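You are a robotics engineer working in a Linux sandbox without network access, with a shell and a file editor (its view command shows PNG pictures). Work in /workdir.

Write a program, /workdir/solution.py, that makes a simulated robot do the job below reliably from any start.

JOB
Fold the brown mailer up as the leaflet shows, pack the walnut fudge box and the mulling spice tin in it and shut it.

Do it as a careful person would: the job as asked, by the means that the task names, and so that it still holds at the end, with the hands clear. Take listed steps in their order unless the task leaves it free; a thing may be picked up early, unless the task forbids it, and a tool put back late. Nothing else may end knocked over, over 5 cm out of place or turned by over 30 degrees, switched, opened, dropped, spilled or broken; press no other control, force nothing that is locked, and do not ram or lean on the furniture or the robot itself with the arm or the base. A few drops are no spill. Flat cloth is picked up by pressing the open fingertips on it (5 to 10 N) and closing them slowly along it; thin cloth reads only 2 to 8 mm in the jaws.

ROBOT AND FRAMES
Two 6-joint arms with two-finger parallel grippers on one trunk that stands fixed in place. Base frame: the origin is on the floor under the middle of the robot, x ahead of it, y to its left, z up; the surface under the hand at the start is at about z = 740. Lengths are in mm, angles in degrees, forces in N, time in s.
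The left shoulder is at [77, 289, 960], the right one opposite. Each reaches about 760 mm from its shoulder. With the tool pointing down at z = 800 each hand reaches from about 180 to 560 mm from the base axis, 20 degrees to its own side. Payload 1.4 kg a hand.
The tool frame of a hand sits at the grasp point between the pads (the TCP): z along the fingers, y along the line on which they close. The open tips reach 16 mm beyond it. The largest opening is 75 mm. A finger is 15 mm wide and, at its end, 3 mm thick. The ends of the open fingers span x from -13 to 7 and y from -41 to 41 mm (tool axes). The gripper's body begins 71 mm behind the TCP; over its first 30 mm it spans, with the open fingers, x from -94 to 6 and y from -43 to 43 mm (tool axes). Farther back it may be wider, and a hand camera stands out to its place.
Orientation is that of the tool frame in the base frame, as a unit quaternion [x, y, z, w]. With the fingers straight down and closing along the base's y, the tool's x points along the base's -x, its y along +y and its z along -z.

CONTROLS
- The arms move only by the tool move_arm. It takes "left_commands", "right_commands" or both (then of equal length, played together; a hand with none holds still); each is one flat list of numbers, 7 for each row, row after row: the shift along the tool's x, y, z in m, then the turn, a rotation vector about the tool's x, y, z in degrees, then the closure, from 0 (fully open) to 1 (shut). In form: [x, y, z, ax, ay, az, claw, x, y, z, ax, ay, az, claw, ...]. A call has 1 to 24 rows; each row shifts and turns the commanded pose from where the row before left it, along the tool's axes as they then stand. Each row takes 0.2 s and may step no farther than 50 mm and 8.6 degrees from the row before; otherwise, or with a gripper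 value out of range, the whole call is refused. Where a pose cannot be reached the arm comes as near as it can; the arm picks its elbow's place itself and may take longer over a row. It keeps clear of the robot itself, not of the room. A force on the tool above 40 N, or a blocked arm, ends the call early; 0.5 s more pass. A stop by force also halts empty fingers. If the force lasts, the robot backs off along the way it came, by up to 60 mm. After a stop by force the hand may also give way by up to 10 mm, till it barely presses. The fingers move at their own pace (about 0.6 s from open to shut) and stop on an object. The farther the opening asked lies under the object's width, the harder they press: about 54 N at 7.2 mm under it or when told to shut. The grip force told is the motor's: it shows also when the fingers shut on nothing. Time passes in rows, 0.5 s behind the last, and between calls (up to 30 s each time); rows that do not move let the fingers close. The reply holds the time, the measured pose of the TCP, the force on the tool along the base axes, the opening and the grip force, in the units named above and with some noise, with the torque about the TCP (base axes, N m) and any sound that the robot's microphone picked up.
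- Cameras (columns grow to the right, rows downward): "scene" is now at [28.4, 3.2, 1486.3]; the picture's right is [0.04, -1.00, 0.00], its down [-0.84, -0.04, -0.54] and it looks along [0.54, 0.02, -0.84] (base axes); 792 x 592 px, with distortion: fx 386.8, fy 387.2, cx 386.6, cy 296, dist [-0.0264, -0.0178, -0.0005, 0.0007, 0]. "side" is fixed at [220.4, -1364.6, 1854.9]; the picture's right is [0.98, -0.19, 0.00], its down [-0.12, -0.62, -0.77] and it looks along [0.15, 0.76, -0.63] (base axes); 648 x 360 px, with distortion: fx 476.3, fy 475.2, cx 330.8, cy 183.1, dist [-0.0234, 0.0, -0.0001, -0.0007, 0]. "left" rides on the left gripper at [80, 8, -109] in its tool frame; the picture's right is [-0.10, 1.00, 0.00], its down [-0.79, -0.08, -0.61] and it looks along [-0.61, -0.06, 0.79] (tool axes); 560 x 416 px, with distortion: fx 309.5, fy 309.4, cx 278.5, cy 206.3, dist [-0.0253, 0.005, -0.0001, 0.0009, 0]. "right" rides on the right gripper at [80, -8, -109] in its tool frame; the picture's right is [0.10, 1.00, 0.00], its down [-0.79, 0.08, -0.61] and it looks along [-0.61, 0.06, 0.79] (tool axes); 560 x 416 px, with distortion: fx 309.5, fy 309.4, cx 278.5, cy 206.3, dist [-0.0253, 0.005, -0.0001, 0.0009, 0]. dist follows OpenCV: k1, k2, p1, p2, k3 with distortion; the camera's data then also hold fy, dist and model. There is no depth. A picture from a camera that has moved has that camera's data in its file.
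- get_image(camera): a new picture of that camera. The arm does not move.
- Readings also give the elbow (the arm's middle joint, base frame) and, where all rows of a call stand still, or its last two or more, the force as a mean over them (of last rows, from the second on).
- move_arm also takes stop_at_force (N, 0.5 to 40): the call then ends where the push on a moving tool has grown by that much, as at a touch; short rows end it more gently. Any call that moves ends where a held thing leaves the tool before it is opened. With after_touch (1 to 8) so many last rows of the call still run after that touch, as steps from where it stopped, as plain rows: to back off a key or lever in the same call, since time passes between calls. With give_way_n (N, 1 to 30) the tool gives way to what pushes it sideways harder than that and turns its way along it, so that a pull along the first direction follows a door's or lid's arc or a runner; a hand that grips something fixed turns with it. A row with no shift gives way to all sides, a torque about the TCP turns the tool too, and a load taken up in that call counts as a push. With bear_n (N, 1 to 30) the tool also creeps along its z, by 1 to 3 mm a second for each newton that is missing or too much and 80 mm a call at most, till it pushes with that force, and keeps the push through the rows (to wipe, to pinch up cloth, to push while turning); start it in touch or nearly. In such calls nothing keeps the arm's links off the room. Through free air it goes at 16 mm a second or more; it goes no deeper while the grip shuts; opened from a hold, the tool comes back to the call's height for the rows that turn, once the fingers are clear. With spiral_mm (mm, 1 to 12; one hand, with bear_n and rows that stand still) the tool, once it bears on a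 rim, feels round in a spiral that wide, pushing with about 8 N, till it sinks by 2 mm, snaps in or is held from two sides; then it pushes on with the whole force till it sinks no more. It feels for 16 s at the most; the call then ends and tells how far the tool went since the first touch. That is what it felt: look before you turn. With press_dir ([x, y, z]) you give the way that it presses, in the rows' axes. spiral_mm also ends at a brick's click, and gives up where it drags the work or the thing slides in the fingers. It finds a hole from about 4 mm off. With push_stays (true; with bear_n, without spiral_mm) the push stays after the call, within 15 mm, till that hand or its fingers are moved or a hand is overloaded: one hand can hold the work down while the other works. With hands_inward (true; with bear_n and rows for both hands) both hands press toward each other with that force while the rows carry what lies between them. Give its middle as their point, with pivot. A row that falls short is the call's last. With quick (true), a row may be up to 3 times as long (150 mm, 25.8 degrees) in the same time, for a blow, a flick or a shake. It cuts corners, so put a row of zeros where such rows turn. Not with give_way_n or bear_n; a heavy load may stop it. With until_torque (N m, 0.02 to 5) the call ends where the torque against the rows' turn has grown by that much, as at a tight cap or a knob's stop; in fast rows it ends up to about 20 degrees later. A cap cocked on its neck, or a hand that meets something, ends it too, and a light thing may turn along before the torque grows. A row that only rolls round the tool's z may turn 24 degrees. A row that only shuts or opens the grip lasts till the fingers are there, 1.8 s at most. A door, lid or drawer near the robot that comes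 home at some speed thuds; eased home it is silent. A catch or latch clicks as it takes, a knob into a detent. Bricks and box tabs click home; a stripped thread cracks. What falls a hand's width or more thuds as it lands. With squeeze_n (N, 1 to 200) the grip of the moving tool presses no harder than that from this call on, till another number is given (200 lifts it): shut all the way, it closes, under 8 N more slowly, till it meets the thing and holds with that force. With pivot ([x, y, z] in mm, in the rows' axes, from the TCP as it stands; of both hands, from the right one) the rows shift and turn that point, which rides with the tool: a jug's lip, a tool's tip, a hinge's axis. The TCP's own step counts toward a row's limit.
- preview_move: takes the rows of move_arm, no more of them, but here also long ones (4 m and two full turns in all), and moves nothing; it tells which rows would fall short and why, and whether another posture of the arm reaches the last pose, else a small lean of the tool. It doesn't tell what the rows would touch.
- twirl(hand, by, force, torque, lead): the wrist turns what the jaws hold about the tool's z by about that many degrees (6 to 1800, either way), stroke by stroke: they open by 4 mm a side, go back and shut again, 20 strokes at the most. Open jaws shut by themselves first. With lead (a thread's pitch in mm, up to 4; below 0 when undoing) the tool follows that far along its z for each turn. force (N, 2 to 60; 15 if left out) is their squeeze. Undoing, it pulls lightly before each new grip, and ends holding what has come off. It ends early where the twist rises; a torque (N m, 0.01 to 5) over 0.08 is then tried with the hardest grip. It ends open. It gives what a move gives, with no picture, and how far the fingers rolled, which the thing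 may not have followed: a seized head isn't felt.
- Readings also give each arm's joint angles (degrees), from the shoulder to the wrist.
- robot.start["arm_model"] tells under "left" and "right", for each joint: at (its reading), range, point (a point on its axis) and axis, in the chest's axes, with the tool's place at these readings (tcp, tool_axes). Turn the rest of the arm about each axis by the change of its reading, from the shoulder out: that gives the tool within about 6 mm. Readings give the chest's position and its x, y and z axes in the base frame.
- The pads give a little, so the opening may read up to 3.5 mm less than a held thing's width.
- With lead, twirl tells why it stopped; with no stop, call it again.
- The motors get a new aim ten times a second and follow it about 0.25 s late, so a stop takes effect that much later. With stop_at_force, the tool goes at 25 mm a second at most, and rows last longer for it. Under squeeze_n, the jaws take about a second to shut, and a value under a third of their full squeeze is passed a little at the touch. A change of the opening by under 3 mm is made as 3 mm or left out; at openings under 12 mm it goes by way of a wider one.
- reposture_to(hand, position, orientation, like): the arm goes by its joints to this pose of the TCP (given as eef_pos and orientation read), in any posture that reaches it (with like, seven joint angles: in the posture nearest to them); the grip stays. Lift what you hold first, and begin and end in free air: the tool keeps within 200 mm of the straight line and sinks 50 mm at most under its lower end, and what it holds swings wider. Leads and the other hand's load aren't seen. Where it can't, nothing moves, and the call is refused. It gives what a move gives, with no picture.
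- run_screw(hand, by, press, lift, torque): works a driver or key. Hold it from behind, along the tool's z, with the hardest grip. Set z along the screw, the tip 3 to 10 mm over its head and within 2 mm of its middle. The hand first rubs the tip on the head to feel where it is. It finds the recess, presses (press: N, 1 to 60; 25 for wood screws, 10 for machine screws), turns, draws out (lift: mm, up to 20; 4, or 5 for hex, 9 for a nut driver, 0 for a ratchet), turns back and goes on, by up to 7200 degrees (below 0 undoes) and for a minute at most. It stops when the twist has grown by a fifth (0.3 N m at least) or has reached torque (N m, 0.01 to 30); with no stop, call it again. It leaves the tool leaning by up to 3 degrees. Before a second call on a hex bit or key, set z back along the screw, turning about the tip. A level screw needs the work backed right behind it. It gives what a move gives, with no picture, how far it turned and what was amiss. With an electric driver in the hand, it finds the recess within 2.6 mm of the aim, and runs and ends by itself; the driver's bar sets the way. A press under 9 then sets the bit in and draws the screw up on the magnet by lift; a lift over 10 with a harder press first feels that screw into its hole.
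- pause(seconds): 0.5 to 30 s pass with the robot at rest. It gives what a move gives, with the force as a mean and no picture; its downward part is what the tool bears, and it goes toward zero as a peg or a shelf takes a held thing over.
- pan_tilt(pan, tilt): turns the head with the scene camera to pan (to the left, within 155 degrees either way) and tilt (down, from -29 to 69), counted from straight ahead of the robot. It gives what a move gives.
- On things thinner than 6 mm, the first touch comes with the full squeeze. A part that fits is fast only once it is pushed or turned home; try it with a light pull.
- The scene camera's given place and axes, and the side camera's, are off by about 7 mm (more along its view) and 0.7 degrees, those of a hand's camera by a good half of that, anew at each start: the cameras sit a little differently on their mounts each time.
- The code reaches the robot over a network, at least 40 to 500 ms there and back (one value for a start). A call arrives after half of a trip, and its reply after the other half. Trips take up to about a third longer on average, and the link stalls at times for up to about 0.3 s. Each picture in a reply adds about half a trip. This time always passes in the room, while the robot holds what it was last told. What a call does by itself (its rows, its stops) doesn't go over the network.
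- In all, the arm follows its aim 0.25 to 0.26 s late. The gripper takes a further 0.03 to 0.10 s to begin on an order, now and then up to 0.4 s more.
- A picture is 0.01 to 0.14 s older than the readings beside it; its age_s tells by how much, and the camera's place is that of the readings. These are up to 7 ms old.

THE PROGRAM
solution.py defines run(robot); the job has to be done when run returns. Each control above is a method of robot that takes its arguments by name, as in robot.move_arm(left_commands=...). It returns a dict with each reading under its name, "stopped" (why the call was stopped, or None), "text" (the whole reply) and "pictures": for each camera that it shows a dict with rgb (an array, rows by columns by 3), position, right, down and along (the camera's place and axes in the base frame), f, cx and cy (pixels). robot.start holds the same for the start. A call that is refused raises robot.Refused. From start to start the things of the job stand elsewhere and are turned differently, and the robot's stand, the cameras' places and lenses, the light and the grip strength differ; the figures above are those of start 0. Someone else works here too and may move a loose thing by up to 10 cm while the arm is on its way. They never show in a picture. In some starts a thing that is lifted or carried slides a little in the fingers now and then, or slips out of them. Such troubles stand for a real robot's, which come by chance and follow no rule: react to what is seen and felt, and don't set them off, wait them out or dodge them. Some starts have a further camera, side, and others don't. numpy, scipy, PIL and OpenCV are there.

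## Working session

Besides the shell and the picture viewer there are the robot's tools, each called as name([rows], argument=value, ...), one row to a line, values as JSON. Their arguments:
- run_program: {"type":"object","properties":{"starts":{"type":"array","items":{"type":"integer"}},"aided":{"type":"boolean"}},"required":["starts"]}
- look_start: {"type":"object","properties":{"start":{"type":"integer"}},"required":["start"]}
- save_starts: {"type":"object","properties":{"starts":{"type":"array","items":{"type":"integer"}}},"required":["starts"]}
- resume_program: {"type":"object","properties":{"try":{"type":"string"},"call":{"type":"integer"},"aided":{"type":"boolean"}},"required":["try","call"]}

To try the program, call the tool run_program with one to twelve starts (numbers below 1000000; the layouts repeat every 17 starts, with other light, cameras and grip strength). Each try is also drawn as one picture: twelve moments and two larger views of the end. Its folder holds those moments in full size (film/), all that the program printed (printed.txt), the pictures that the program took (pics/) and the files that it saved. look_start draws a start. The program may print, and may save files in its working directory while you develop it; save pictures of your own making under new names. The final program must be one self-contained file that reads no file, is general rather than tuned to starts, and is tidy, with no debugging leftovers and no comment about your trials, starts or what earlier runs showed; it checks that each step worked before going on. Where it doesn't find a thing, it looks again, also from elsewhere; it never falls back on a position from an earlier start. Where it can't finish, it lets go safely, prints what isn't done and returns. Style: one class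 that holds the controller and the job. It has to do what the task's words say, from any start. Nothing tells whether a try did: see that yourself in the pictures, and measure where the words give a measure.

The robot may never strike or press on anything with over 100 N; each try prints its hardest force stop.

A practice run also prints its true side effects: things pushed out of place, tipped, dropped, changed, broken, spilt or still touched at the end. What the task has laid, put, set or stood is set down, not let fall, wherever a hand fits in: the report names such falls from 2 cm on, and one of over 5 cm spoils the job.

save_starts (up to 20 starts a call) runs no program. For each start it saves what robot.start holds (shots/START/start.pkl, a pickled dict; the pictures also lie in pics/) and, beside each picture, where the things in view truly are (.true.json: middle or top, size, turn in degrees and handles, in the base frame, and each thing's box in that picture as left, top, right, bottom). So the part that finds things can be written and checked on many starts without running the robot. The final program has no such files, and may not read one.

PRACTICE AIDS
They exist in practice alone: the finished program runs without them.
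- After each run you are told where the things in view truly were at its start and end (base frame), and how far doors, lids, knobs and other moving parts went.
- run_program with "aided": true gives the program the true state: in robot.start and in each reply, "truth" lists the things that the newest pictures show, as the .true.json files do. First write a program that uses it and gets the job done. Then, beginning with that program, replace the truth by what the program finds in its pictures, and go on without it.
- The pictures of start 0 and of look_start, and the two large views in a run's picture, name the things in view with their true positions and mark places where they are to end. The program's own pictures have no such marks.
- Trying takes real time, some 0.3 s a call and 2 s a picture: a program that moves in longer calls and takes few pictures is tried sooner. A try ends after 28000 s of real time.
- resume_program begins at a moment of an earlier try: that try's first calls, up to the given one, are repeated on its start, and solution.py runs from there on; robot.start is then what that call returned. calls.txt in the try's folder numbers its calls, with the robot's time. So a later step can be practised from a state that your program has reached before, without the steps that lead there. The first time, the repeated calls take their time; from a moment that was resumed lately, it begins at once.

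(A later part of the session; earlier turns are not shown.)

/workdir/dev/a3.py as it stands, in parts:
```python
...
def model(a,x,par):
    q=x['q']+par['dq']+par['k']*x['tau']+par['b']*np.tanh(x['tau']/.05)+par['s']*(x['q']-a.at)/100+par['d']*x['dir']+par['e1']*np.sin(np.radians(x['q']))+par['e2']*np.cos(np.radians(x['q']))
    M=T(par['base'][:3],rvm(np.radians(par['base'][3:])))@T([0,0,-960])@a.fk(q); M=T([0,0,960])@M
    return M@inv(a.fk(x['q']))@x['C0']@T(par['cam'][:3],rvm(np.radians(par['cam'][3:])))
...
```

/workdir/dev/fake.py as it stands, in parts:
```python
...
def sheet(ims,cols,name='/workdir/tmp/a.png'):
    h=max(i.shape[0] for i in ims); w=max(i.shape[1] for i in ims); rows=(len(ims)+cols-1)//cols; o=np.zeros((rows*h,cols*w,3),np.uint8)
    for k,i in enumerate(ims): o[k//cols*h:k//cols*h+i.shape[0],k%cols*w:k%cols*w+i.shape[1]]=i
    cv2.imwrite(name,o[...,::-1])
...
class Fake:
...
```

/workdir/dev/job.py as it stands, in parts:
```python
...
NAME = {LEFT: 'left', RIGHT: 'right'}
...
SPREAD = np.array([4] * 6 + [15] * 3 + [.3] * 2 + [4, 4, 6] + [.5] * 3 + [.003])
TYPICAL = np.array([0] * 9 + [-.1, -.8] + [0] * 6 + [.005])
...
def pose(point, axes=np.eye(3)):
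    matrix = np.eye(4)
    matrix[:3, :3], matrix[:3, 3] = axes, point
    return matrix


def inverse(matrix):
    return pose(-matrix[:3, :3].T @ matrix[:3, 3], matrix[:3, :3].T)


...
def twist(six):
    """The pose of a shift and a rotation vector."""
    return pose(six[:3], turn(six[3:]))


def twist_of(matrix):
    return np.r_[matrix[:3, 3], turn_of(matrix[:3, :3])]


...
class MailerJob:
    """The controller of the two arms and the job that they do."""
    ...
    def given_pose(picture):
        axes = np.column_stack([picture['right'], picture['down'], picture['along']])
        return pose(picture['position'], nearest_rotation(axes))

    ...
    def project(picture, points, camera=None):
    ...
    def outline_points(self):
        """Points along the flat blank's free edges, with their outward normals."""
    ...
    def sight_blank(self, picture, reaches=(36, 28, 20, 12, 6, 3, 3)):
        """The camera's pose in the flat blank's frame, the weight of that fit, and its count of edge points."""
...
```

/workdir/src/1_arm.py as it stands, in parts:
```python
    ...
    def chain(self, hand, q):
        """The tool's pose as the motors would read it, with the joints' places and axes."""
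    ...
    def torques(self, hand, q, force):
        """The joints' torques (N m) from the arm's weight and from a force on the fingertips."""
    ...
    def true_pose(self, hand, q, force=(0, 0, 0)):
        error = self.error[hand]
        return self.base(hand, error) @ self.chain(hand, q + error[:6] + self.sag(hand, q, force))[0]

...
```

run_program(starts=[0,8,14], aided=true)

```text
start 0: the program ran to its end; ended at 101 s after 54 calls; force stops 0; side effects: none; picture: runs/049_start0/film.png
truly, at the start (base frame, mm): brown mailer middle [371.0, -37.0, 741.0], turned -75.0 degrees; walnut fudge box middle [422.0, 274.0, 750.0], turned -93.0 degrees; brown mailer inside top [375.0, -36.0, 743.0], turned -75.0 degrees; mulling spice tin middle [411.0, -343.0, 749.0], turned -93.0 degrees; brown mailer left wall top middle [329.0, 123.0, 741.0], turned to 0.0 degrees (shut 90.0, open 0.0); brown mailer left inner wall middle [320.0, 156.0, 741.0], turned to 0.0 degrees (shut 90.0, open 0.0); brown mailer left outer wall middle [338.0, 89.0, 741.0], turned to -0.0 degrees (shut 90.0, open 0.0); brown mailer right front ear middle [315.0, -177.0, 741.0], turned to -0.0 degrees (shut 90.0, open 0.0); brown mailer front wall middle [284.0, -60.0, 741.0], turned to 0.0 degrees (shut 90.0, open 0.0); brown mailer left front ear middle [254.0, 58.0, 741.0], turned to -0.0 degrees (shut 90.0, open 0.0); brown mailer right outer wall middle [404.0, -163.0, 741.0], turned to -0.0 degrees (shut 90.0, open 0.0); brown mailer left back ear middle [426.0, 103.0, 741.0], turned to 0.0 degrees (shut 90.0, open 0.0); brown mailer right wall top middle [413.0, -196.0, 741.0], turned to 0.0 degrees (shut 90.0, open 0.0); brown mailer right inner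 wall middle [422.0, -229.0, 741.0], turned to 0.0 degrees (shut 90.0, open 0.0); brown mailer right back ear middle [488.0, -131.0, 741.0], turned to 0.0 degrees (shut 90.0, open 0.0); brown mailer back wall middle [458.0, -14.0, 741.0], turned to -0.0 degrees (shut 90.0, open 0.0)
truly, at the end (base frame, mm): brown mailer middle [371.0, -37.0, 742.0], turned -75.0 degrees; walnut fudge box middle [422.0, 274.0, 750.0], turned -93.0 degrees; brown mailer inside top [375.0, -36.0, 743.0], turned -75.0 degrees; mulling spice tin middle [411.0, -343.0, 749.0], turned -93.0 degrees; brown mailer front wall middle [283.0, -60.0, 741.0], turned to -0.0 degrees (shut 90.0, open 0.0); brown mailer right outer wall middle [404.0, -163.0, 742.0], turned to -0.0 degrees (shut 90.0, open 0.0); brown mailer right front ear middle [315.0, -177.0, 742.0], turned to 0.0 degrees (shut 90.0, open 0.0); brown mailer right wall top middle [413.0, -196.0, 742.0], turned to -0.0 degrees (shut 90.0, open 0.0); brown mailer back wall middle [458.0, -14.0, 741.0], turned to -0.0 degrees (shut 90.0, open 0.0); brown mailer right back ear middle [488.0, -131.0, 742.0], turned to 0.0 degrees (shut 90.0, open 0.0); brown mailer right inner wall middle [422.0, -229.0, 741.0], turned to -0.0 degrees (shut 90.0, open 0.0); brown mailer left front ear middle [254.0, 58.0, 742.0], turned to 0.0 degrees (shut 90.0, open 0.0); brown mailer left outer wall middle [338.0, 89.0, 742.0], turned to 0.0 degrees (shut 90.0, open 0.0); brown mailer left back ear middle [426.0, 103.0, 741.0], turned to 0.0 degrees (shut 90.0, open 0.0); brown mailer left wall top middle [329.0, 123.0, 742.0], turned to 0.1 degrees (shut 90.0, open 0.0); brown mailer lid middle [544.0, 9.0, 741.0], turned to 0.0 degrees (shut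 90.0, open 0.0)
truly, parts that move: brown mailer left wall top turns from 90 (shut) to 0 (open) degrees: 0 at the start, 0 to 0.1 on the way, 0.1 at the end; brown mailer left inner wall turns from 90 (shut) to 0 (open) degrees: 0 at the start, 0 to 0 on the way, -0 at the end; brown mailer left outer wall turns from 90 (shut) to 0 (open) degrees: -0 at the start, -0 to -0 on the way, 0 at the end; brown mailer right front ear turns from 90 (shut) to 0 (open) degrees: -0 at the start, -0 to -0 on the way, 0 at the end; brown mailer front wall turns from 90 (shut) to 0 (open) degrees: 0 at the start, 0 to 0 on the way, -0 at the end; brown mailer left front ear turns from 90 (shut) to 0 (open) degrees: -0 at the start, -0 to -0 on the way, 0 at the end; brown mailer right outer wall turns from 90 (shut) to 0 (open) degrees: -0 at the start, -0 to -0 on the way, -0 at the end; brown mailer left back ear turns from 90 (shut) to 0 (open) degrees: 0 at the start, 0 to 0 on the way, 0 at the end
cal 1.0248569435605817
STUCK the right hand cannot reach [456.   4. 887.] [26. 66. 29. 89. 73. 80.]
54 stuck box [371.0, -37.0, 742.0] -75.0 0 
     l [27.8,474.6,203.2] F[0,0,0] w0 g41 r [-12.1,-7.3,118.0]/[-72.5,-45.2,88.1] F[-2,0,1] w75 g0

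start 8: the program ran to its end; ended at 199 s after 107 calls; force stops 0; side effects: none; picture: runs/049_start8/film.png
truly, at the start (base frame, mm): brown mailer middle [320.0, 95.0, 741.0], turned -61.0 degrees; walnut fudge box middle [373.0, 409.0, 750.0], turned -83.0 degrees; brown mailer inside top [324.0, 97.0, 743.0], turned -61.0 degrees; mulling spice tin middle [393.0, -192.0, 749.0], turned -68.0 degrees; brown mailer right front ear middle [302.0, -55.0, 741.0], turned to -0.0 degrees (shut 90.0, open 0.0); brown mailer left back ear middle [339.0, 244.0, 741.0], turned to 0.0 degrees (shut 90.0, open 0.0); brown mailer left lid wing middle [424.0, 279.0, 741.0], turned to 0.0 degrees (shut 90.0, open 0.0); brown mailer front wall middle [242.0, 51.0, 741.0], turned to 0.0 degrees (shut 90.0, open 0.0); brown mailer right outer wall middle [384.0, -19.0, 741.0], turned to -0.0 degrees (shut 90.0, open 0.0); brown mailer left inner wall middle [223.0, 268.0, 741.0], turned to 0.0 degrees (shut 90.0, open 0.0); brown mailer right wall top middle [401.0, -49.0, 741.0], turned to 0.0 degrees (shut 90.0, open 0.0); brown mailer left wall top middle [240.0, 239.0, 741.0], turned to 0.0 degrees (shut 90.0, open 0.0); brown mailer left outer wall middle [257.0, 208.0, 741.0], turned to -0.0 degrees (shut 90.0, open 0.0); brown mailer right inner wall middle [418.0, -79.0, 741.0], turned to 0.0 degrees (shut 90.0, open 0.0); brown mailer back wall middle [399.0, 139.0, 741.0], turned to -0.0 degrees (shut 90.0, open 0.0); brown mailer lid middle [477.0, 182.0, 741.0], turned to -0.0 degrees (shut 90.0, open 0.0)
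truly, at the end (base frame, mm): brown mailer middle [395.0, 18.0, 742.0], turned -63.0 degrees; walnut fudge box middle [359.0, 390.0, 750.0], turned 0.0 degrees; brown mailer inside top [399.0, 20.0, 743.0], turned -63.0 degrees; mulling spice tin middle [363.0, -389.0, 749.0], turned 1.0 degrees; brown mailer left inner wall middle [305.0, 196.0, 742.0], turned to -0.0 degrees (shut 90.0, open 0.0); teal t-shirt middle [556.0, -479.0, 774.0], its own corners (two of the hem, then the upper outer ends) [[556.0, -548.0, 742.0], [557.0, -491.0, 741.0], [650.0, -451.0, 741.0], [475.0, -538.0, 745.0]], the middle of its top edge [562.0, -388.0, 741.0], 21% lying open; brown mailer left wall top middle [320.0, 165.0, 742.0], turned to 0.2 degrees (shut 90.0, open 0.0); brown mailer left back ear middle [420.0, 167.0, 742.0], turned to 0.0 degrees (shut 90.0, open 0.0); brown mailer left outer wall middle [336.0, 134.0, 742.0], turned to 0.0 degrees (shut 90.0, open 0.0); brown mailer right front ear middle [370.0, -130.0, 742.0], turned to 0.0 degrees (shut 90.0, open 0.0); brown mailer left lid wing middle [506.0, 198.0, 742.0], turned to 0.0 degrees (shut 90.0, open 0.0); brown mailer right inner wall middle [485.0, -159.0, 742.0], turned to 0.0 degrees (shut 90.0, open 0.0); brown mailer left front ear middle [261.0, 86.0, 742.0], turned to 0.0 degrees (shut 90.0, open 0.0); brown mailer right wall top middle [470.0, -129.0, 742.0], turned to 0.1 degrees (shut 90.0, open 0.0); brown mailer right outer wall middle [454.0, -98.0, 742.0], turned to 0.0 degrees (shut 90.0, open 0.0)
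truly, parts that move: brown mailer right front ear turns from 90 (shut) to 0 (open) degrees: -0 at the start, -0 to -0 on the way, 0 at the end; brown mailer left back ear turns from 90 (shut) to 0 (open) degrees: 0 at the start, 0 to 0 on the way, 0 at the end; brown mailer left lid wing turns from 90 (shut) to 0 (open) degrees: 0 at the start, 0 to 0 on the way, 0 at the end; brown mailer front wall turns from 90 (shut) to 0 (open) degrees: 0 at the start, 0 to 0.1 on the way, 0.1 at the end; brown mailer right outer wall turns from 90 (shut) to 0 (open) degrees: -0 at the start, -0 to -0 on the way, 0 at the end; brown mailer left inner wall turns from 90 (shut) to 0 (open) degrees: 0 at the start, 0 to 0 on the way, -0 at the end; brown mailer right wall top turns from 90 (shut) to 0 (open) degrees: 0 at the start, 0 to 0.1 on the way, 0.1 at the end; brown mailer left wall top turns from 90 (shut) to 0 (open) degrees: 0 at the start, 0 to 0.2 on the way, 0.2 at the end
cal 0.948077729268431
cal 1.1131749963653483
== cal: call 73 t=129.6 cpu=10
parked [([359.0, 390.0, 750.0], 0.0, 0), ([363.0, -389.0, 749.0], 1.0, 0)]
87 touch l tip [-8.3 35.8  4. ] err [-0.3  0.8  0.6] rot [-0.2  0.3 -0.1] F [ 1.2 -2.4 18.4] w 74.5 g 0.1
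88 drag l tip [ 11.2 -70.3   4.1] err [-5.2  7.3  0.6] rot [ 1.5  1.2 -0.4] F [ 0.2  1.8 13. ] w 74.5 g 0.0
88  box [359.0, 29.0, 741.0] -59.0 0 
89 drag l tip [ 12.2 -70.7   4. ] err [-4.2  7.   0.6] rot [ 1.5  1.1 -0.3] F [-1.2  1.  14.9] w 74.5 g 0.0
89  box [359.0, 29.0, 741.0] -59.0 0 
92 dragged (bw~[1, 0]) box [360.0, 28.0, 742.0] -58.0 0 
94 touch l tip [-7.6 34.   3.9] err [ 0.5 -1.   0.5] rot [-0.4  0.1  0. ] F [ 1.7 -2.1 14.6] w 74.5 g 0.2
95 drag l tip [5.6 7.7 3.6] err [-8.2  8.1  0.2] rot [1.3 1.7 0.3] F [ 0.2  0.1 13.4] w 74.5 g 0.0
95  box [369.0, 20.0, 741.0] -60.0 0 
96 drag l tip [7.7 6.7 3.3] err [-6.1  7.1 -0.1] rot [ 1.5  2.  -0.9] F [-5.7  1.5 12. ] w 74.5 g 0.0
96  box [369.0, 20.0, 741.0] -60.0 0 
99 dragged (bw~[1, 0]) box [371.0, 19.0, 742.0] -60.0 0 
101 touch l tip [-8.4 33.7  4. ] err [-0.3 -1.3  0.6] rot [-0.6  0.3 -0.1] F [ 1.3 -2.6 13.4] w 74.5 g 0.1
102 drag l tip [-6.6 22.4  3.2] err [-15.4   9.   -0.2] rot [1.8 3.4 0.9] F [-2.3 -3.  12.7] w 74.5 g 0.0
102  box [386.0, 17.0, 741.0] -62.0 0 
103 drag l tip [-1.3 20.9  3.3] err [-10.1   7.5  -0.1] rot [ 1.5  2.3 -0.4] F [-3.8 -1.6 14. ] w 74.5 g 0.1
103  box [389.0, 18.0, 741.0] -63.0 0 
106 dragged (bw~[1, 0]) box [395.0, 18.0, 742.0] -63.0 0 
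== std: call 107 t=199.2 cpu=11
STUCK the right hand cannot reach [527. -51. 827.] [ 23.  83.   3.  98.  60. -92.]
107 stuck (bw~[1, 0]) box [395.0, 18.0, 742.0] -63.0 0 
     l [96.3,457.5,200.1]/[61.5,388.9,200.1] F[0,0,1] w74 g0 r [-293.9,-310.3,202.3]/[-329.2,-379.1,202.2] F[0,0,1] w75 g0

start 14: the program ran to its end; ended at 248 s after 120 calls; force stops 0; side effects: gift box right back ear is still touched; picture: runs/049_start14/film.png
truly, at the start (base frame, mm): brown mailer middle [449.0, -8.0, 741.0], turned -80.0 degrees; walnut fudge box middle [451.0, 338.0, 750.0], turned -81.0 degrees; brown mailer inside top [453.0, -7.0, 743.0], turned -80.0 degrees; mulling spice tin middle [464.0, -319.0, 749.0], turned -83.0 degrees; brown mailer left front ear middle [341.0, 97.0, 741.0], turned to -0.0 degrees (shut 90.0, open 0.0); brown mailer front wall middle [360.0, -23.0, 741.0], turned to 0.0 degrees (shut 90.0, open 0.0); brown mailer left outer wall middle [427.0, 121.0, 741.0], turned to -0.0 degrees (shut 90.0, open 0.0); brown mailer left wall top middle [421.0, 155.0, 741.0], turned to 0.0 degrees (shut 90.0, open 0.0); brown mailer left inner wall middle [416.0, 189.0, 741.0], turned to 0.0 degrees (shut 90.0, open 0.0); brown mailer right front ear middle [382.0, -142.0, 741.0], turned to -0.0 degrees (shut 90.0, open 0.0); brown mailer left back ear middle [517.0, 127.0, 741.0], turned to 0.0 degrees (shut 90.0, open 0.0); brown mailer back wall middle [539.0, 8.0, 741.0], turned to -0.0 degrees (shut 90.0, open 0.0); brown mailer right outer wall middle [471.0, -136.0, 741.0], turned to -0.0 degrees (shut 90.0, open 0.0); brown mailer right inner wall middle [483.0, -204.0, 741.0], turned to 0.0 degrees (shut 90.0,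 open 0.0); brown mailer right wall top middle [477.0, -170.0, 741.0], turned to 0.0 degrees (shut 90.0, open 0.0); brown mailer left lid wing middle [608.0, 131.0, 741.0], turned to 0.0 degrees (shut 90.0, open 0.0)
truly, at the end (base frame, mm): brown mailer middle [389.0, 3.0, 746.0], turned -90.0 degrees; walnut fudge box middle [362.0, 387.0, 750.0], turned 0.0 degrees; brown mailer inside top [393.0, 2.0, 747.0], turned -90.0 degrees; mulling spice tin middle [429.0, -326.0, 749.0], turned -75.0 degrees; brown mailer left back ear middle [478.0, 123.0, 744.0], turned to 5.4 degrees (shut 90.0, open 0.0); brown mailer right back ear middle [477.0, -119.0, 742.0], turned to -0.0 degrees (shut 90.0, open 0.0); brown mailer right outer wall middle [388.0, -127.0, 746.0], turned to 0.0 degrees (shut 90.0, open 0.0); brown mailer left outer wall middle [389.0, 133.0, 746.0], turned to 0.0 degrees (shut 90.0, open 0.0); brown mailer right wall top middle [388.0, -162.0, 746.0], turned to 0.1 degrees (shut 90.0, open 0.0); brown mailer left wall top middle [390.0, 167.0, 746.0], turned to 0.2 degrees (shut 90.0, open 0.0); brown mailer left lid wing middle [569.0, 112.0, 742.0], turned to 0.0 degrees (shut 90.0, open 0.0); brown mailer right lid wing middle [568.0, -109.0, 742.0], turned to 0.1 degrees (shut 90.0, open 0.0); brown mailer left inner wall middle [390.0, 202.0, 746.0], turned to 0.1 degrees (shut 90.0, open 0.0); brown mailer back wall middle [479.0, 2.0, 742.0], turned to 4.1 degrees (shut 90.0, open 0.0); brown mailer right inner wall middle [387.0, -197.0, 746.0], turned to -0.0 degrees (shut 90.0, open 0.0); brown mailer lid middle [568.0, 1.0, 742.0], turned to 0.1 degrees (shut 90.0, open 0.0)
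truly, parts that move: brown mailer left front ear turns from 90 (shut) to 0 (open) degrees: -0 at the start, -0 to -0 on the way, 0 at the end; brown mailer front wall turns from 90 (shut) to 0 (open) degrees: 0 at the start, 0 to 0.1 on the way, 0.1 at the end; brown mailer left outer wall turns from 90 (shut) to 0 (open) degrees: -0 at the start, -0 to -0 on the way, 0 at the end; brown mailer left wall top turns from 90 (shut) to 0 (open) degrees: 0 at the start, -0.1 to 0.2 on the way, 0.2 at the end; brown mailer left inner wall turns from 90 (shut) to 0 (open) degrees: 0 at the start, 0 to 0.1 on the way, 0.1 at the end; brown mailer right front ear turns from 90 (shut) to 0 (open) degrees: -0 at the start, -0 to 0.1 on the way, 0.1 at the end; brown mailer left back ear turns from 90 (shut) to 0 (open) degrees: 0 at the start, 0 to 6.1 on the way, 5.4 at the end; brown mailer back wall turns from 90 (shut) to 0 (open) degrees: -0 at the start, -0 to 4.1 on the way, 4.1 at the end
cal 3.434467153958247
cal 1.0661137089721955
== cal: call 73 t=144.6 cpu=10
parked [([362.0, 387.0, 750.0], 0.0, 0), ([429.0, -326.0, 749.0], -75.0, 0)]
87 touch r tip [ -7.7 -34.2   4.4] err [0.3 0.8 1. ] rot [ 0.1 -0.2  0.2] F [ 1.2  1.7 11.2] w 75.0 g 0.1
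88 drag r tip [-58.4 -25.3   5. ] err [12.3 -1.1  1.6] rot [-0.3 -3.   0.2] F [4.3 1.  9.8] w 75.0 g 0.2
88  box [407.0, -3.0, 741.0] -86.0 0 
89 drag r tip [-63.8 -23.9   4.3] err [6.9 0.3 0.9] rot [-0.2 -1.4 -0.3] F [ 2.9 -1.6  7.4] w 75.0 g 0.2
89  box [404.0, -3.0, 742.0] -87.0 0 
92 dragged (bw~[1, 1]) box [400.0, -3.0, 742.0] -87.0 0 
94 touch r tip [ -7.7 -34.3   4. ] err [0.3 0.7 0.6] rot [ 0.3 -0.  -0.2] F [-0.2  0.7 11.3] w 75.0 g 0.1
95 drag r tip [-19.5 -30.2   4.5] err [10.2  0.3  1.1] rot [ 0.  -2.   0.2] F [ 2.2 -1.4  8.9] w 75.0 g 0.0
95  box [394.0, -2.0, 741.0] -88.0 0 
96 drag r tip [-22.8 -29.7   4.3] err [6.8 0.8 0.9] rot [-0.2 -1.7 -0.3] F [ 4.8 -1.4  9.9] w 75.0 g 0.0
96  box [393.0, -2.0, 741.0] -88.0 0 
99 dragged (bw~[1, 1]) box [390.0, -1.0, 742.0] -88.0 0 
== std: call 100 t=198.5 cpu=11
104 up box [391.0, 0.0, 742.0] -89.0 0 bw=3 lbe=4
     l [100.7,119.0,31.2]/[55.0,118.4,6.0] F[-2,1,15] w50 g0 r [63.9,-117.0,5.2]/[106.8,-116.2,28.7] F[3,2,7] w46 g0
107 up box [391.0, -1.0, 742.0] -89.0 0 bw=4 lbe=4
     l [101.8,120.3,30.3]/[58.4,119.5,5.9] F[0,0,11] w47 g0 r [62.4,-115.4,5.3]/[106.7,-114.5,30.0] F[3,2,8] w48 g0
110 up box [391.0, 0.0, 742.0] -89.0 0 bw=3 lbe=6
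     l [99.9,118.6,29.5]/[56.5,117.9,5.8] F[-1,1,10] w47 g0 r [62.3,-116.8,5.0]/[106.1,-115.8,29.3] F[0,0,13] w48 g0
113 up box [390.0, 0.0, 742.0] -89.0 0 bw=4 lbe=5
     l [103.8,118.8,31.4]/[58.6,118.1,6.1] F[2,-1,9] w50 g0 r [63.2,-117.2,5.1]/[107.3,-116.3,29.4] F[0,0,12] w48 g0
116 up box [389.0, 1.0, 742.0] -89.0 0 bw=4 lbe=5
     l [103.1,116.2,30.3]/[59.3,115.7,6.0] F[1,0,7] w48 g0 r [63.3,-118.3,5.0]/[106.5,-117.5,28.6] F[1,-1,12] w47 g0
119 up box [390.0, 2.0, 742.0] -90.0 0 bw=4 lbe=5
     l [100.4,116.5,31.3]/[54.9,114.9,6.3] F[0,0,9] w50 g0 r [65.9,-117.9,5.1]/[110.0,-116.3,30.0] F[2,0,10] w48 g0
STUCK a wall does not come off the table
120 stuck box [389.0, 3.0, 746.0] -90.0 4 bw=4 lbe=5
     l [120.0,116.4,4.6]/[43.0,113.9,8.2] F[1,-1,0] w75 g0 r [51.6,-121.0,6.9]/[128.5,-118.2,3.5] F[-4,-1,3] w75 g0
```

```bash
cd /workdir
cat > dev/t7.py <<'E'
import sys; sys.path.insert(0,'/workdir/dev')
from fake import *
run=sys.argv[1]; n=int(run.split('start')[1])
pics=pickle.load(open(f'/workdir/runs/{run}/pics.pkl','rb')); f=Fake(n); j=MailerJob(f)
d=pickle.loads(zlib.decompress(base64.b64decode(open(f'/workdir/runs/{run}/state_cal.txt').read())))
for h in NAME:
    print(NAME[h],np.round(d['error'][h],2).tolist()); j.error[h]=d['error'][h]; ims=[]
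    for p in [p for p in pics if p['hand']==h][:12]:
        p['smooth']=gaussian_filter(p['rgb'].astype(np.float32),(.7,.7,0)); j.box=p['box']
        cam,w,c=j.sight_blank(p); fin=j.true_pose(h,p['q'][h])@j.mount[h]@twist(j.error[h][11:17]); seen=j.box@pose(cam[:3,3]*(1+j.error[h][17]),cam[:3,:3])
        r=twist_of(inverse(seen)@fin); print(p['n'],c,'first',twist_of(inverse(j.box@cam)@p['pose']),'final',r,round(np.linalg.norm(w@r),1),p['q'][h])
        im=p['rgb'].copy(); pts,_=j.outline_points()
        for a in j.project(p,pts,cam): cv2.circle(im,tuple(int(x) for x in np.clip(a,-9,999)),1,(0,255,0),-1)
        ims.append(cv2.resize(im,None,fx=.6,fy=.6))
    sheet(ims,4,f'/workdir/tmp/{NAME[h]}.png')
E
python3 dev/t7.py 049_start14
```

```text
left [0.33, 1.11, -0.66, -3.32, 2.24, 1.42, -16.7, -2.42, 2.08, -0.02, -1.09, -0.05, 0.22, 3.89, -0.08, 0.7, -0.23, 0.0]
4 99 first [  7.1 -12.2  -7.4  -1.9  -4.1  -0.9] final [-0.6 -0.2 -0.   0.1  0.1 -0.1] 1.5 [ 33.5  54.3  60.2  62.3  93.3 -78.4]
6 138 first [ 7.1 -7.6  5.  -1.9 -1.4  1.6] final [-2.6  1.1  0.2  0.1  0.3  0.2] 2.0 [  47.    55.3   76.7   21.9  135.5 -103.3]
8 190 first [-2.  -0.9  0.3  0.1 -0.  -0. ] final [-1.   0.3 -0.1  0.1  0.1 -0.1] 2.3 [ 30.1  25.5 100.8  41.2  93.1 -94.3]
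10 156 first [ 0.3  0.9  0.7  0.1 -0.   0.1] final [-0.8  0.7  0.6  0.2  0.2  0.3] 2.0 [ 43.9  29.5 117.6  16.3 130.4 -64.9]
12 171 first [ 0.7 -0.1 -1.6  0.   0.1  0. ] final [-0.1 -0.3  0.1  0.   0.1 -0. ] 0.9 [  27.5   19.2  139.1  -13.6   88.2 -107.3]
14 235 first [ 0.1  0.   0.5 -0.1 -0.3 -0.1] final [ 0.4 -0.7  0.9 -0.1 -0.1  0. ] 2.8 [ 31.4  31.9  96.1  45.   88.1 -15.3]
16 85 first [10.  -3.   9.9  0.2 -2.5 -2.2] final [10.9 -3.5 11.   0.2 -2.5 -2.2] 16.7 [25.3 71.9 34.4 81.9 58.6 36.1]
18 190 first [ 1.  -1.4 -2.4  0.  -0.1  0.2] final [ 0.8  0.3 -0.3  0.1 -0.3  0.1] 2.6 [28.5 37.5 86.7 56.3 80.8 52.2]
20 180 first [-2.1 -1.  -1.1 -0.2  0.3  0. ] final [-1.4  0.5 -0.   0.   0.1 -0. ] 2.1 [ 22.3  31.4 108.5  17.4  51.1  94.4]
22 260 first [-0.4 -0.8 -1.8 -0.1  0.3  0.1] final [-0.3 -0.8 -0.  -0.1  0.1  0. ] 1.7 [49.6 41.7 78.4 54.5 96.  97.8]
24 96 first [-0.4 -2.3 -1.5 -0.5  0.3 -0. ] final [-0.7 -1.9 -0.5 -0.3  0.2 -0.1] 1.6 [ 14.8  62.8  52.4  56.6  61.7 105.5]
27 90 first [-35.5  -5.1  -2.9  -1.7   3.6   2.2] final [-35.   -4.   -1.7  -1.5   3.6   2.1] 28.3 [ 54.6  66.2  60.9  79.7 142.6 -74.8]
right [0.74, 0.14, 0.98, 0.74, -0.99, 0.28, 25.25, -15.26, -3.22, -0.2, -1.31, -1.98, -1.34, -0.93, -0.22, 0.43, 0.42, 0.01]
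39 165 first [22.1  2.4 -1.3 -0.6 -1.6 -0.7] final [-1.8 -1.5  0.3  0.1  0.2  0.2] 4.4 [ 27.1  37.3  86.   54.2  90.4 -26.3]
41 182 first [ 7.  10.1 -3.3  0.3 -1.8 -0.1] final [-1.1 -0.4 -0.5 -0.2  0.3 -0. ] 2.3 [ 46.8  17.6 121.6  26.5 115.3 -21.5]
43 241 first [-0.5 -3.8 -2.2 -0.1 -0.2 -0.1] final [ 0.4  0.1 -0.1 -0.1 -0.2 -0.1] 2.7 [ 61.7  47.1 108.3  19.1 152.1 -64.2]
45 105 first [-2.8  4.8 -4.6  0.8  0.1  0.1] final [-3.   1.1 -1.4  0.2  0.3  0.1] 3.2 [  41.8   42.6  112.3  -26.3  109.3 -104.4]
47 205 first [ 3.7  2.1  0.3  0.2 -0.  -0. ] final [ 1.  -0.3  0.5  0.1 -0.  -0.2] 2.6 [  18.8   23.5  111.1   25.1   84.6 -102.3]
49 97 first [-0.7  0.2 -1.8  0.2  0.1  0.3] final [ 0.   0.5 -0.   0.2  0.   0.1] 1.6 [  42.8   54.6   58.    55.6  103.6 -103.8]
51 110 first [-0.9  2.9  0.3  0.2  0.3  0.3] final [-0.7  1.8  1.4  0.1  0.3  0.2] 4.2 [ 45.3  54.   51.8  74.7 103.3 -53.5]
53 180 first [ 3.4  1.9 -2.3  0.2 -0.3 -0.2] final [ 1.8  0.8 -0.8  0.  -0.1 -0.1] 3.1 [ 48.4  38.4  81.4  64.3 101.4  46.7]
55 177 first [ 1.4 -0.6 -1.4 -0.2 -0.2  0.1] final [ 0.4 -0.8  0.5 -0.1 -0.1  0.1] 2.0 [27.1 50.9 61.7 66.  68.4 85.1]
57 215 first [-0.  -1.3 -1.  -0.1 -0.1  0. ] final [ 0.2 -1.2  0.6 -0.1 -0.   0.1] 2.0 [ 53.   36.3  87.2  47.5  98.9 103.5]
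59 125 first [ 0.7 -0.1 -1.9 -0.1  0.1  0. ] final [ 0.3 -0.8 -0.4 -0.1  0.1  0.1] 1.4 [ 15.6  41.2 101.   14.7  50.1  50.1]
61 178 first [-0.4 -1.2 -1.2 -0.1 -0.  -0.2] final [-0.2 -1.6  0.1 -0.1 -0.  -0.1] 2.0 [ 38.   23.2 132.5 -17.8  83.2 109.6]
```

View /workdir/tmp/left.png

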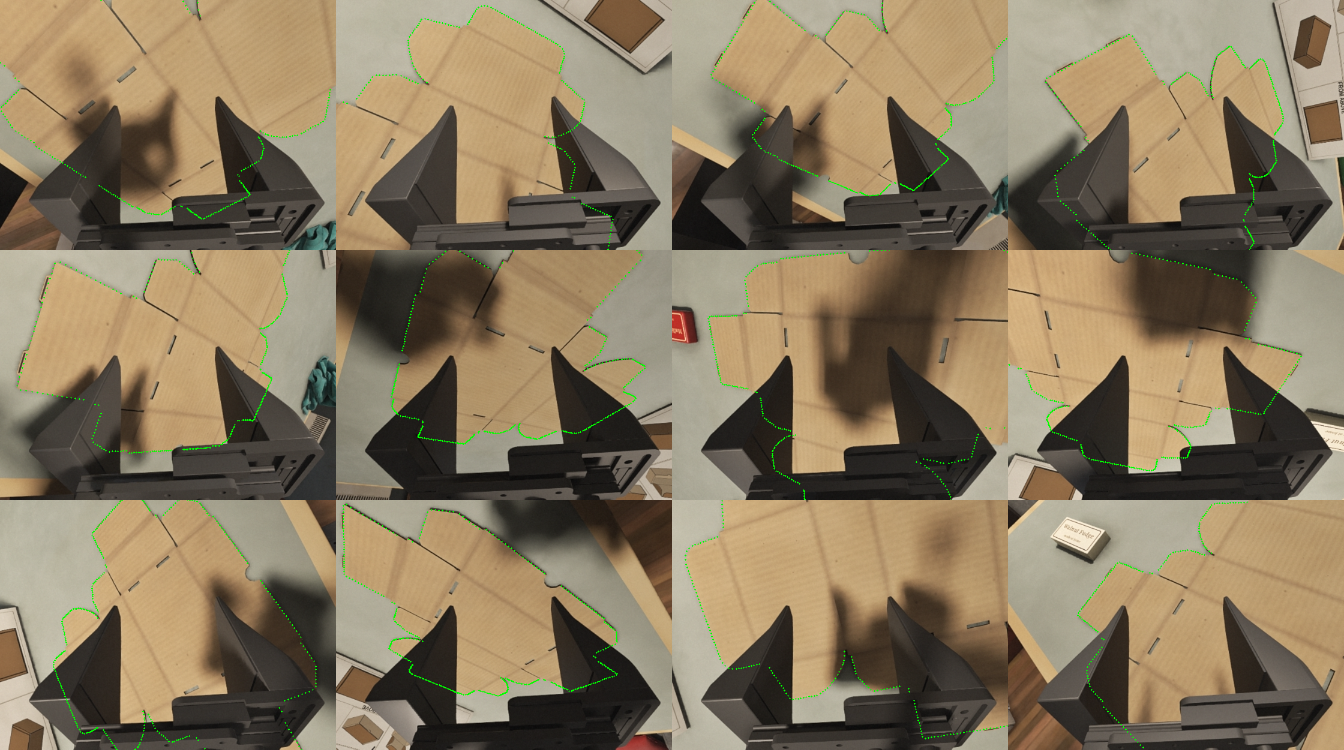

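```bash
cd /workdir && cat > dev/t8.py <<'E'
import sys; sys.path.insert(0,'/workdir/dev')
from fake import *
run=sys.argv[1]; n=int(run.split('start')[1])
pics=pickle.load(open(f'/workdir/runs/{run}/pics.pkl','rb')); f=Fake(n); j=MailerJob(f)
for p in pics:
    h=p['hand']
    if h: print(p['n'],twist_of(inverse(j.chain(h,p['q'][h])[0]@j.mount[h])@j.given_pose(p)),p.get('age_s'),end=' | ')
E
python3 dev/t8.py 049_start14; echo; sed -n 12,30p runs/049_start14/calls.txt | cut -c1-150
```

```text
4 [ 1.3 -0.5 -0.   0.1 -0.   0.2] 0.035 | 6 [1.2 1.  0.2 0.1 0.1 0.1] 0.025 | 8 [ 1.2 -0.8 -0.3  0.1  0.   0.1] 0.034 | 10 [0.4 0.6 0.1 0.  0.1 0. ] 0.045 | 12 [ 0.7 -0.4 -0.4  0.1 -0.   0.2] 0.042 | 14 [ 1.  -0.2 -0.2  0.  -0.   0.1] 0.049 | 16 [0.7 0.4 0.2 0.  0.  0.1] 0.042 | 18 [ 0.1  0.1 -0.3  0.   0.1  0.1] 0.027 | 20 [ 0.7  0.2  0.1  0.1 -0.1 -0. ] 0.026 | 22 [-0.  -1.  -0.5 -0.  -0.   0. ] 0.034 | 24 [ 0.1 -0.5 -0.3  0.  -0.   0.1] 0.037 | 27 [ 2.   0.8 -0.5  0.1  0.   0.1] 0.051 | 39 [-0.2  1.3  0.4 -0.1  0.   0.2] 0.036 | 41 [-1.   0.9  0.5  0.   0.   0. ] 0.04 | 43 [-2.2 -0.4 -0.   0.   0.1  0.1] 0.023 | 45 [-1.9  0.1  0.4  0.   0.1  0.1] 0.039 | 47 [-1.5  0.5  0.8 -0.  -0.   0. ] 0.04 | 49 [-1.5  0.7  0.6  0.1  0.  -0. ] 0.027 | 51 [-1.1  1.4  0.2  0.  -0.1 -0.1] 0.025 | 53 [-0.7  0.3 -0.1 -0.   0.1  0. ] 0.05 | 55 [-0.9 -1.3 -0.6 -0.1  0.2  0.1] 0.044 | 57 [-0.6 -0.6 -0.7 -0.2  0.2  0.1] 0.045 | 59 [ 0.4 -1.2  0.3 -0.   0.  -0. ] 0.032 | 61 [-0.3 -1.3 -0.4 -0.1  0.2  0.1] 0.026 | 
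12 21.6 s get_image
13 26.4 s move_arm
14 26.6 s get_image
15 30.1 s move_arm
16 30.2 s get_image
17 33.5 s move_arm
18 33.7 s get_image
19 36.6 s move_arm
20 36.8 s get_image
21 39.9 s move_arm
22 40.1 s get_image
23 43.1 s move_arm
24 43.2 s get_image
25 49.0 s move_arm
26 52.5 s move_arm
27 52.6 s get_image
28 58.5 s move_arm
29 60.2 s move_arm
30 61.6 s move_arm
```

```bash
cd /workdir && cat > dev/t9.py <<'E'
import sys; sys.path.insert(0,'/workdir/dev')
from fake import *
run='049_start14'; n=14
pics=pickle.load(open(f'/workdir/runs/{run}/pics.pkl','rb')); f=Fake(n); j=MailerJob(f)
d=pickle.loads(zlib.decompress(base64.b64decode(open(f'/workdir/runs/{run}/state_cal.txt').read()))); h=1; j.error=d['error']; ims=[]
for p in [p for p in pics if p['n'] in (16,27)]:
    p['smooth']=gaussian_filter(p['rgb'].astype(np.float32),(.7,.7,0)); j.box=p['box']
    fin=j.true_pose(h,p['q'][h])@j.mount[h]@twist(j.error[h][11:17]); cam0,w,c0=j.sight_blank(p)
    p['pose']=fin; cam,w,c=j.sight_blank(p,(8,5,3,3)); print(c0,c,twist_of(inverse(j.box@cam)@fin))
    im=p['rgb'].copy(); pts,_=j.outline_points()
    for C,col in ((cam0,(0,255,0)),(inverse(j.box)@fin,(255,0,0))):
        for a in j.project(p,pts,C): cv2.circle(im,tuple(int(x) for x in np.clip(a,-9,999)),1,col,-1)
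    ims.append(im)
sheet(ims,2)
E
python3 dev/t9.py
```

```text
85 86 [10.9 -3.3 10.5  0.2 -2.5 -2.2]
90 99 [-15.5   6.8   3.5   0.8   0.2   1. ]
```

View /workdir/tmp/a.png

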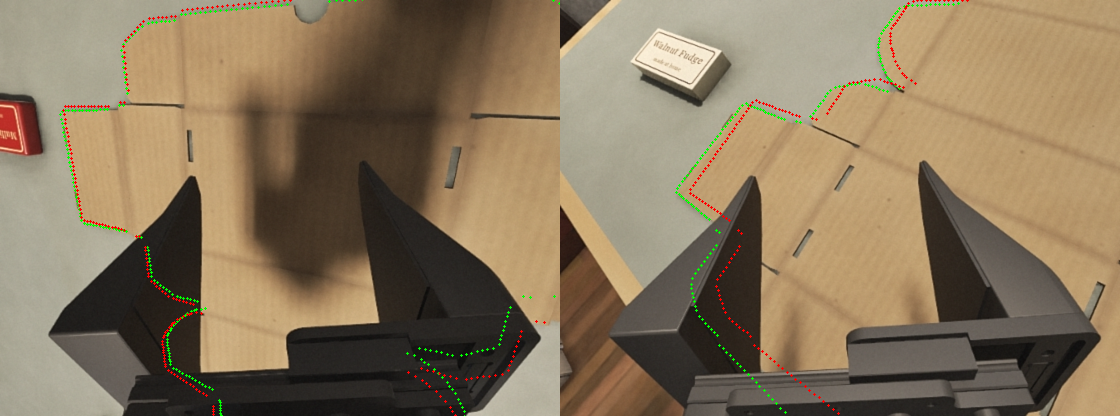

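```bash
cd /workdir && cat > dev/t9.py <<'E'
import sys; sys.path.insert(0,'/workdir/dev')
from fake import *
for run,n in (('049_start14',14),('049_start8',8)):
  pics=pickle.load(open(f'/workdir/runs/{run}/pics.pkl','rb')); f=Fake(n); j=MailerJob(f)
  d=pickle.loads(zlib.decompress(base64.b64decode(open(f'/workdir/runs/{run}/state_cal.txt').read()))); j.error=d['error']
  print(run,{h:np.round(j.error[h][:6],1) for h in NAME},j.model[1]['range'].tolist())
  for p in [p for p in pics if p['hand'] and p['n']<70]:
    h=p['hand']; q=p['q'][h]
    if q[3]<62: continue
    p['smooth']=gaussian_filter(p['rgb'].astype(np.float32),(.7,.7,0)); j.box=p['box']
    cam,w,c=j.sight_blank(p); seen=j.box@pose(cam[:3,3]*(1+j.error[h][17]),cam[:3,:3]); M=j.mount[h]@twist(j.error[h][11:17])
    r=lambda dq: w@twist_of(inverse(seen)@j.true_pose(h,q+dq)@M); out=[]
    for k in range(6):
        s=least_squares(lambda x:r(np.eye(6)[k]*x[0]),[0.]); out.append((round(s.x[0],1),round(np.linalg.norm(s.fun),1)))
    print(h,p['n'],q,round(np.linalg.norm(r(0)),1),[(float(a),float(b)) for a,b in out],'tq',sum(j.torques(h,q,(0,0,0))))
E
python3 dev/t9.py
```

```text
049_start14 {1: array([ 0.3,  1.1, -0.7, -3.3,  2.2,  1.4]), -1: array([ 0.7,  0.1,  1. ,  0.7, -1. ,  0.3])} [[-148.0, 173.0], [-88.0, 118.0], [2.0, 175.0], [-88.0, 88.0], [2.0, 178.0], [-118.0, 118.0]]
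1 4 [ 33.5  54.3  60.2  62.3  93.3 -78.4] 1.5 [(0.0, 1.2), (-0.0, 1.4), (-0.0, 1.4), (-0.0, 1.4), (-0.1, 1.2), (-0.1, 1.2)] tq [ 0.  11.8  5.1  0.2 -0.1  0. ]
1 16 [25.3 71.9 34.4 81.9 58.6 36.1] 16.7 [(0.4, 15.4), (-0.2, 16.2), (-0.0, 16.7), (0.4, 16.2), (0.2, 16.6), (-0.9, 15.3)] tq [ 0.  12.6  4.9 -0.2  0.4 -0. ]
1 27 [ 54.6  66.2  60.9  79.7 142.6 -74.8] 28.3 [(-0.2, 28.2), (-0.1, 28.3), (-1.3, 24.6), (-2.0, 21.3), (0.6, 27.6), (0.7, 27.8)] tq [ 0.  11.6  4.1 -0.5 -0.5 -0. ]
-1 51 [ 45.3  54.   51.8  74.7 103.3 -53.5] 4.2 [(-0.1, 3.9), (-0.1, 3.4), (-0.1, 3.7), (-0.1, 4.2), (0.3, 2.7), (-0.0, 4.2)] tq [ 0.  11.7  5.1  0.  -0.2  0. ]
-1 53 [ 48.4  38.4  81.4  64.3 101.4  46.7] 3.1 [(-0.1, 2.6), (0.1, 2.6), (0.1, 2.8), (0.0, 3.1), (0.1, 3.0), (0.0, 3.1)] tq [ 0.   9.9  4.8 -0.1 -0.1  0. ]
-1 55 [27.1 50.9 61.7 66.  68.4 85.1] 2.0 [(0.1, 1.7), (-0.1, 1.3), (-0.1, 1.8), (0.0, 2.0), (-0.1, 1.6), (-0.1, 1.7)] tq [ 0.  11.5  5.1  0.1  0.3 -0. ]
049_start8 {1: array([ 0.6,  0.5, -0.1, -1.2,  0.4, -2.4]), -1: array([-0.5,  0.5, -0.5,  0.5, -0.7, -2.9])} [[-148.0, 173.0], [-88.0, 118.0], [2.0, 175.0], [-88.0, 88.0], [2.0, 178.0], [-118.0, 118.0]]
1 6 [ 53.3  31.1 104.   72.  118.9 -68.8] 1.6 [(0.0, 1.6), (-0.1, 1.4), (-0.1, 1.3), (-0.1, 1.3), (0.0, 1.5), (0.0, 1.5)] tq [ 0.   7.9  3.7 -0.6 -0.3 -0. ]
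1 8 [  20.8   36.6   86.1   68.5   89.4 -103.3] 2.3 [(-0.1, 1.5), (0.0, 2.3), (-0.0, 2.3), (-0.0, 2.2), (0.0, 2.3), (0.1, 2.1)] tq [ 0.   9.4  4.6 -0.2 -0.1 -0. ]
1 10 [  39.4   56.    62.5   78.5  126.2 -101.1] 3.6 [(-0.1, 2.4), (0.1, 3.4), (0.1, 3.4), (0.0, 3.6), (-0.0, 3.6), (0.3, 2.3)] tq [ 0.  11.3  4.6 -0.3 -0.4 -0. ]
1 16 [ 30.9  36.4  87.6  77.5 112.5 -22.7] 2.9 [(0.1, 2.9), (-0.1, 2.8), (-0.0, 2.9), (0.0, 2.9), (-0.1, 2.5), (-0.1, 2.8)] tq [ 0.   9.1  4.2 -0.5 -0.3  0. ]
1 18 [25.7 37.7 85.1 80.1 70.1 36.5] 3.2 [(0.1, 2.6), (0.1, 3.1), (0.0, 3.2), (-0.1, 3.1), (0.1, 2.9), (-0.2, 2.6)] tq [ 0.   9.2  4.2 -0.6  0.2 -0. ]
1 26 [17.8 50.7 71.2 74.5 79.2 97.2] 3.1 [(0.1, 2.9), (-0.1, 2.7), (-0.0, 3.0), (-0.0, 3.1), (-0.0, 3.1), (-0.1, 3.0)] tq [ 0.  10.8  4.5 -0.4  0.2  0. ]
-1 40 [ 61.5  55.4  57.4  79.2 119.3 -18.4] 2.1 [(0.0, 2.1), (-0.0, 2.1), (-0.0, 2.1), (-0.0, 2.1), (-0.1, 1.9), (0.2, 1.6)] tq [ 0.  11.4  4.7 -0.3 -0.3  0. ]
-1 48 [ 56.8  65.7  37.2  70.   95.1 -80.8] 2.1 [(-0.0, 2.1), (-0.0, 1.9), (-0.0, 2.0), (-0.0, 2.1), (0.1, 2.0), (-0.1, 2.0)] tq [ 0.  12.8  5.3  0.3 -0.1  0. ]
-1 51 [24.6 55.1 70.3 72.8 51.8 30.9] 4.5 [(0.2, 2.0), (-0.0, 4.5), (0.0, 4.5), (0.1, 4.5), (-0.0, 4.5), (-0.2, 4.3)] tq [ 0.  11.   4.3 -0.4  0.4 -0. ]
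-1 59 [56.9 64.6 39.3 67.5 86.3 97.9] 3.2 [(-0.1, 2.2), (0.1, 2.9), (0.1, 3.0), (0.0, 3.2), (0.2, 2.6), (-0.0, 3.1)] tq [ 0.  12.8  5.4  0.3  0.1 -0. ]
-1 61 [23.2 67.4 53.6 66.  36.4 74.3] 2.1 [(0.0, 2.1), (0.0, 2.1), (0.1, 1.7), (0.2, 0.8), (-0.0, 2.1), (0.2, 1.5)] tq [ 0.  12.3  4.8 -0.1  0.6 -0. ]
```

```bash
cd /workdir && cat > dev/t9.py <<'E'
import sys; sys.path.insert(0,'/workdir/dev')
from fake import *
run,n='049_start14',14
pics=pickle.load(open(f'/workdir/runs/{run}/pics.pkl','rb')); f=Fake(n); j=MailerJob(f); h=1; S=[]
for p in [p for p in pics if p['hand']==h][:12]:
    p['smooth']=gaussian_filter(p['rgb'].astype(np.float32),(.7,.7,0)); j.box=p['box']
    cam,w,c=j.sight_blank(p); S.append(dict(q=p['q'][h],box=j.box,camera=cam,weight=w,picture=p)); print(p['n'],p['truth']['brown mailer']['centre'],p['truth']['brown mailer']['yaw'],twist_of(p['box']),end='; ')
def res(x,S):
    e=TYPICAL+x*SPREAD; j.error[h]=e; M=j.mount[h]@twist(e[11:17])
    return [s['weight']@twist_of(inverse(s['box']@pose(s['camera'][:3,3]*(1+e[17]),s['camera'][:3,:3]))@j.true_pose(h,s['q'])@M) for s in S]
print()
for drop in ((),(6,),(11,),(6,11)):
    T=[s for i,s in enumerate(S) if i not in drop]; x=least_squares(lambda x:np.concatenate([x]+res(x,T)),np.zeros(18)).x
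    print(drop,np.linalg.norm(res(x,S),axis=1),j.error[h][:9])
E
python3 dev/t9.py
```

```text
4 [449.0, -8.0, 741.0] -80.0 [449.  -8. 740.   0.   0.  10.]; 6 [449.0, -8.0, 741.0] -80.0 [449.  -8. 740.   0.   0.  10.]; 8 [449.0, -8.0, 741.0] -80.0 [449.  -8. 740.   0.   0.  10.]; 10 [449.0, -8.0, 741.0] -80.0 [449.  -8. 740.   0.   0.  10.]; 12 [449.0, -8.0, 741.0] -80.0 [449.  -8. 740.   0.   0.  10.]; 14 [449.0, -8.0, 741.0] -80.0 [449.  -8. 740.   0.   0.  10.]; 16 [449.0, -8.0, 741.0] -80.0 [449.  -8. 740.   0.   0.  10.]; 18 [449.0, -8.0, 741.0] -80.0 [449.  -8. 740.   0.   0.  10.]; 20 [449.0, -8.0, 741.0] -80.0 [449.  -8. 740.   0.   0.  10.]; 22 [449.0, -8.0, 741.0] -80.0 [449.  -8. 740.   0.   0.  10.]; 24 [449.0, -8.0, 741.0] -80.0 [449.  -8. 740.   0.   0.  10.]; 27 [438.0, 0.0, 742.0] -81.0 [449.  -8. 740.   0.   0.  10.]; 
() [ 3.9  3.6  2.6  3.3  2.9  4.8 16.7  2.6  1.7  3.1  3.5 25.2] [  0.4   0.4  -0.2  -3.3   2.3   2.  -14.7  -3.2  -1.4]
(6,) [ 6.6  3.4  3.2  2.2  2.   5.7 20.6  1.9  2.3  2.7  3.8 23.3] [  0.3   0.6   0.5  -3.7   2.2   2.  -12.7  -5.1  -2.1]
(11,) [ 2.   2.4  2.6  2.4  2.1  2.5 14.6  3.7  2.2  1.9  3.1 29.8] [  0.3   0.4  -0.7  -3.2   2.4   1.9 -17.7  -2.4   2.8]
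(6, 11) [ 1.3  1.6  1.9  1.4  0.9  2.9 17.1  2.7  1.5  1.2  1.7 28.2] [  0.2   0.6  -0.3  -3.5   2.2   1.9 -16.3  -3.5   2.4]
```

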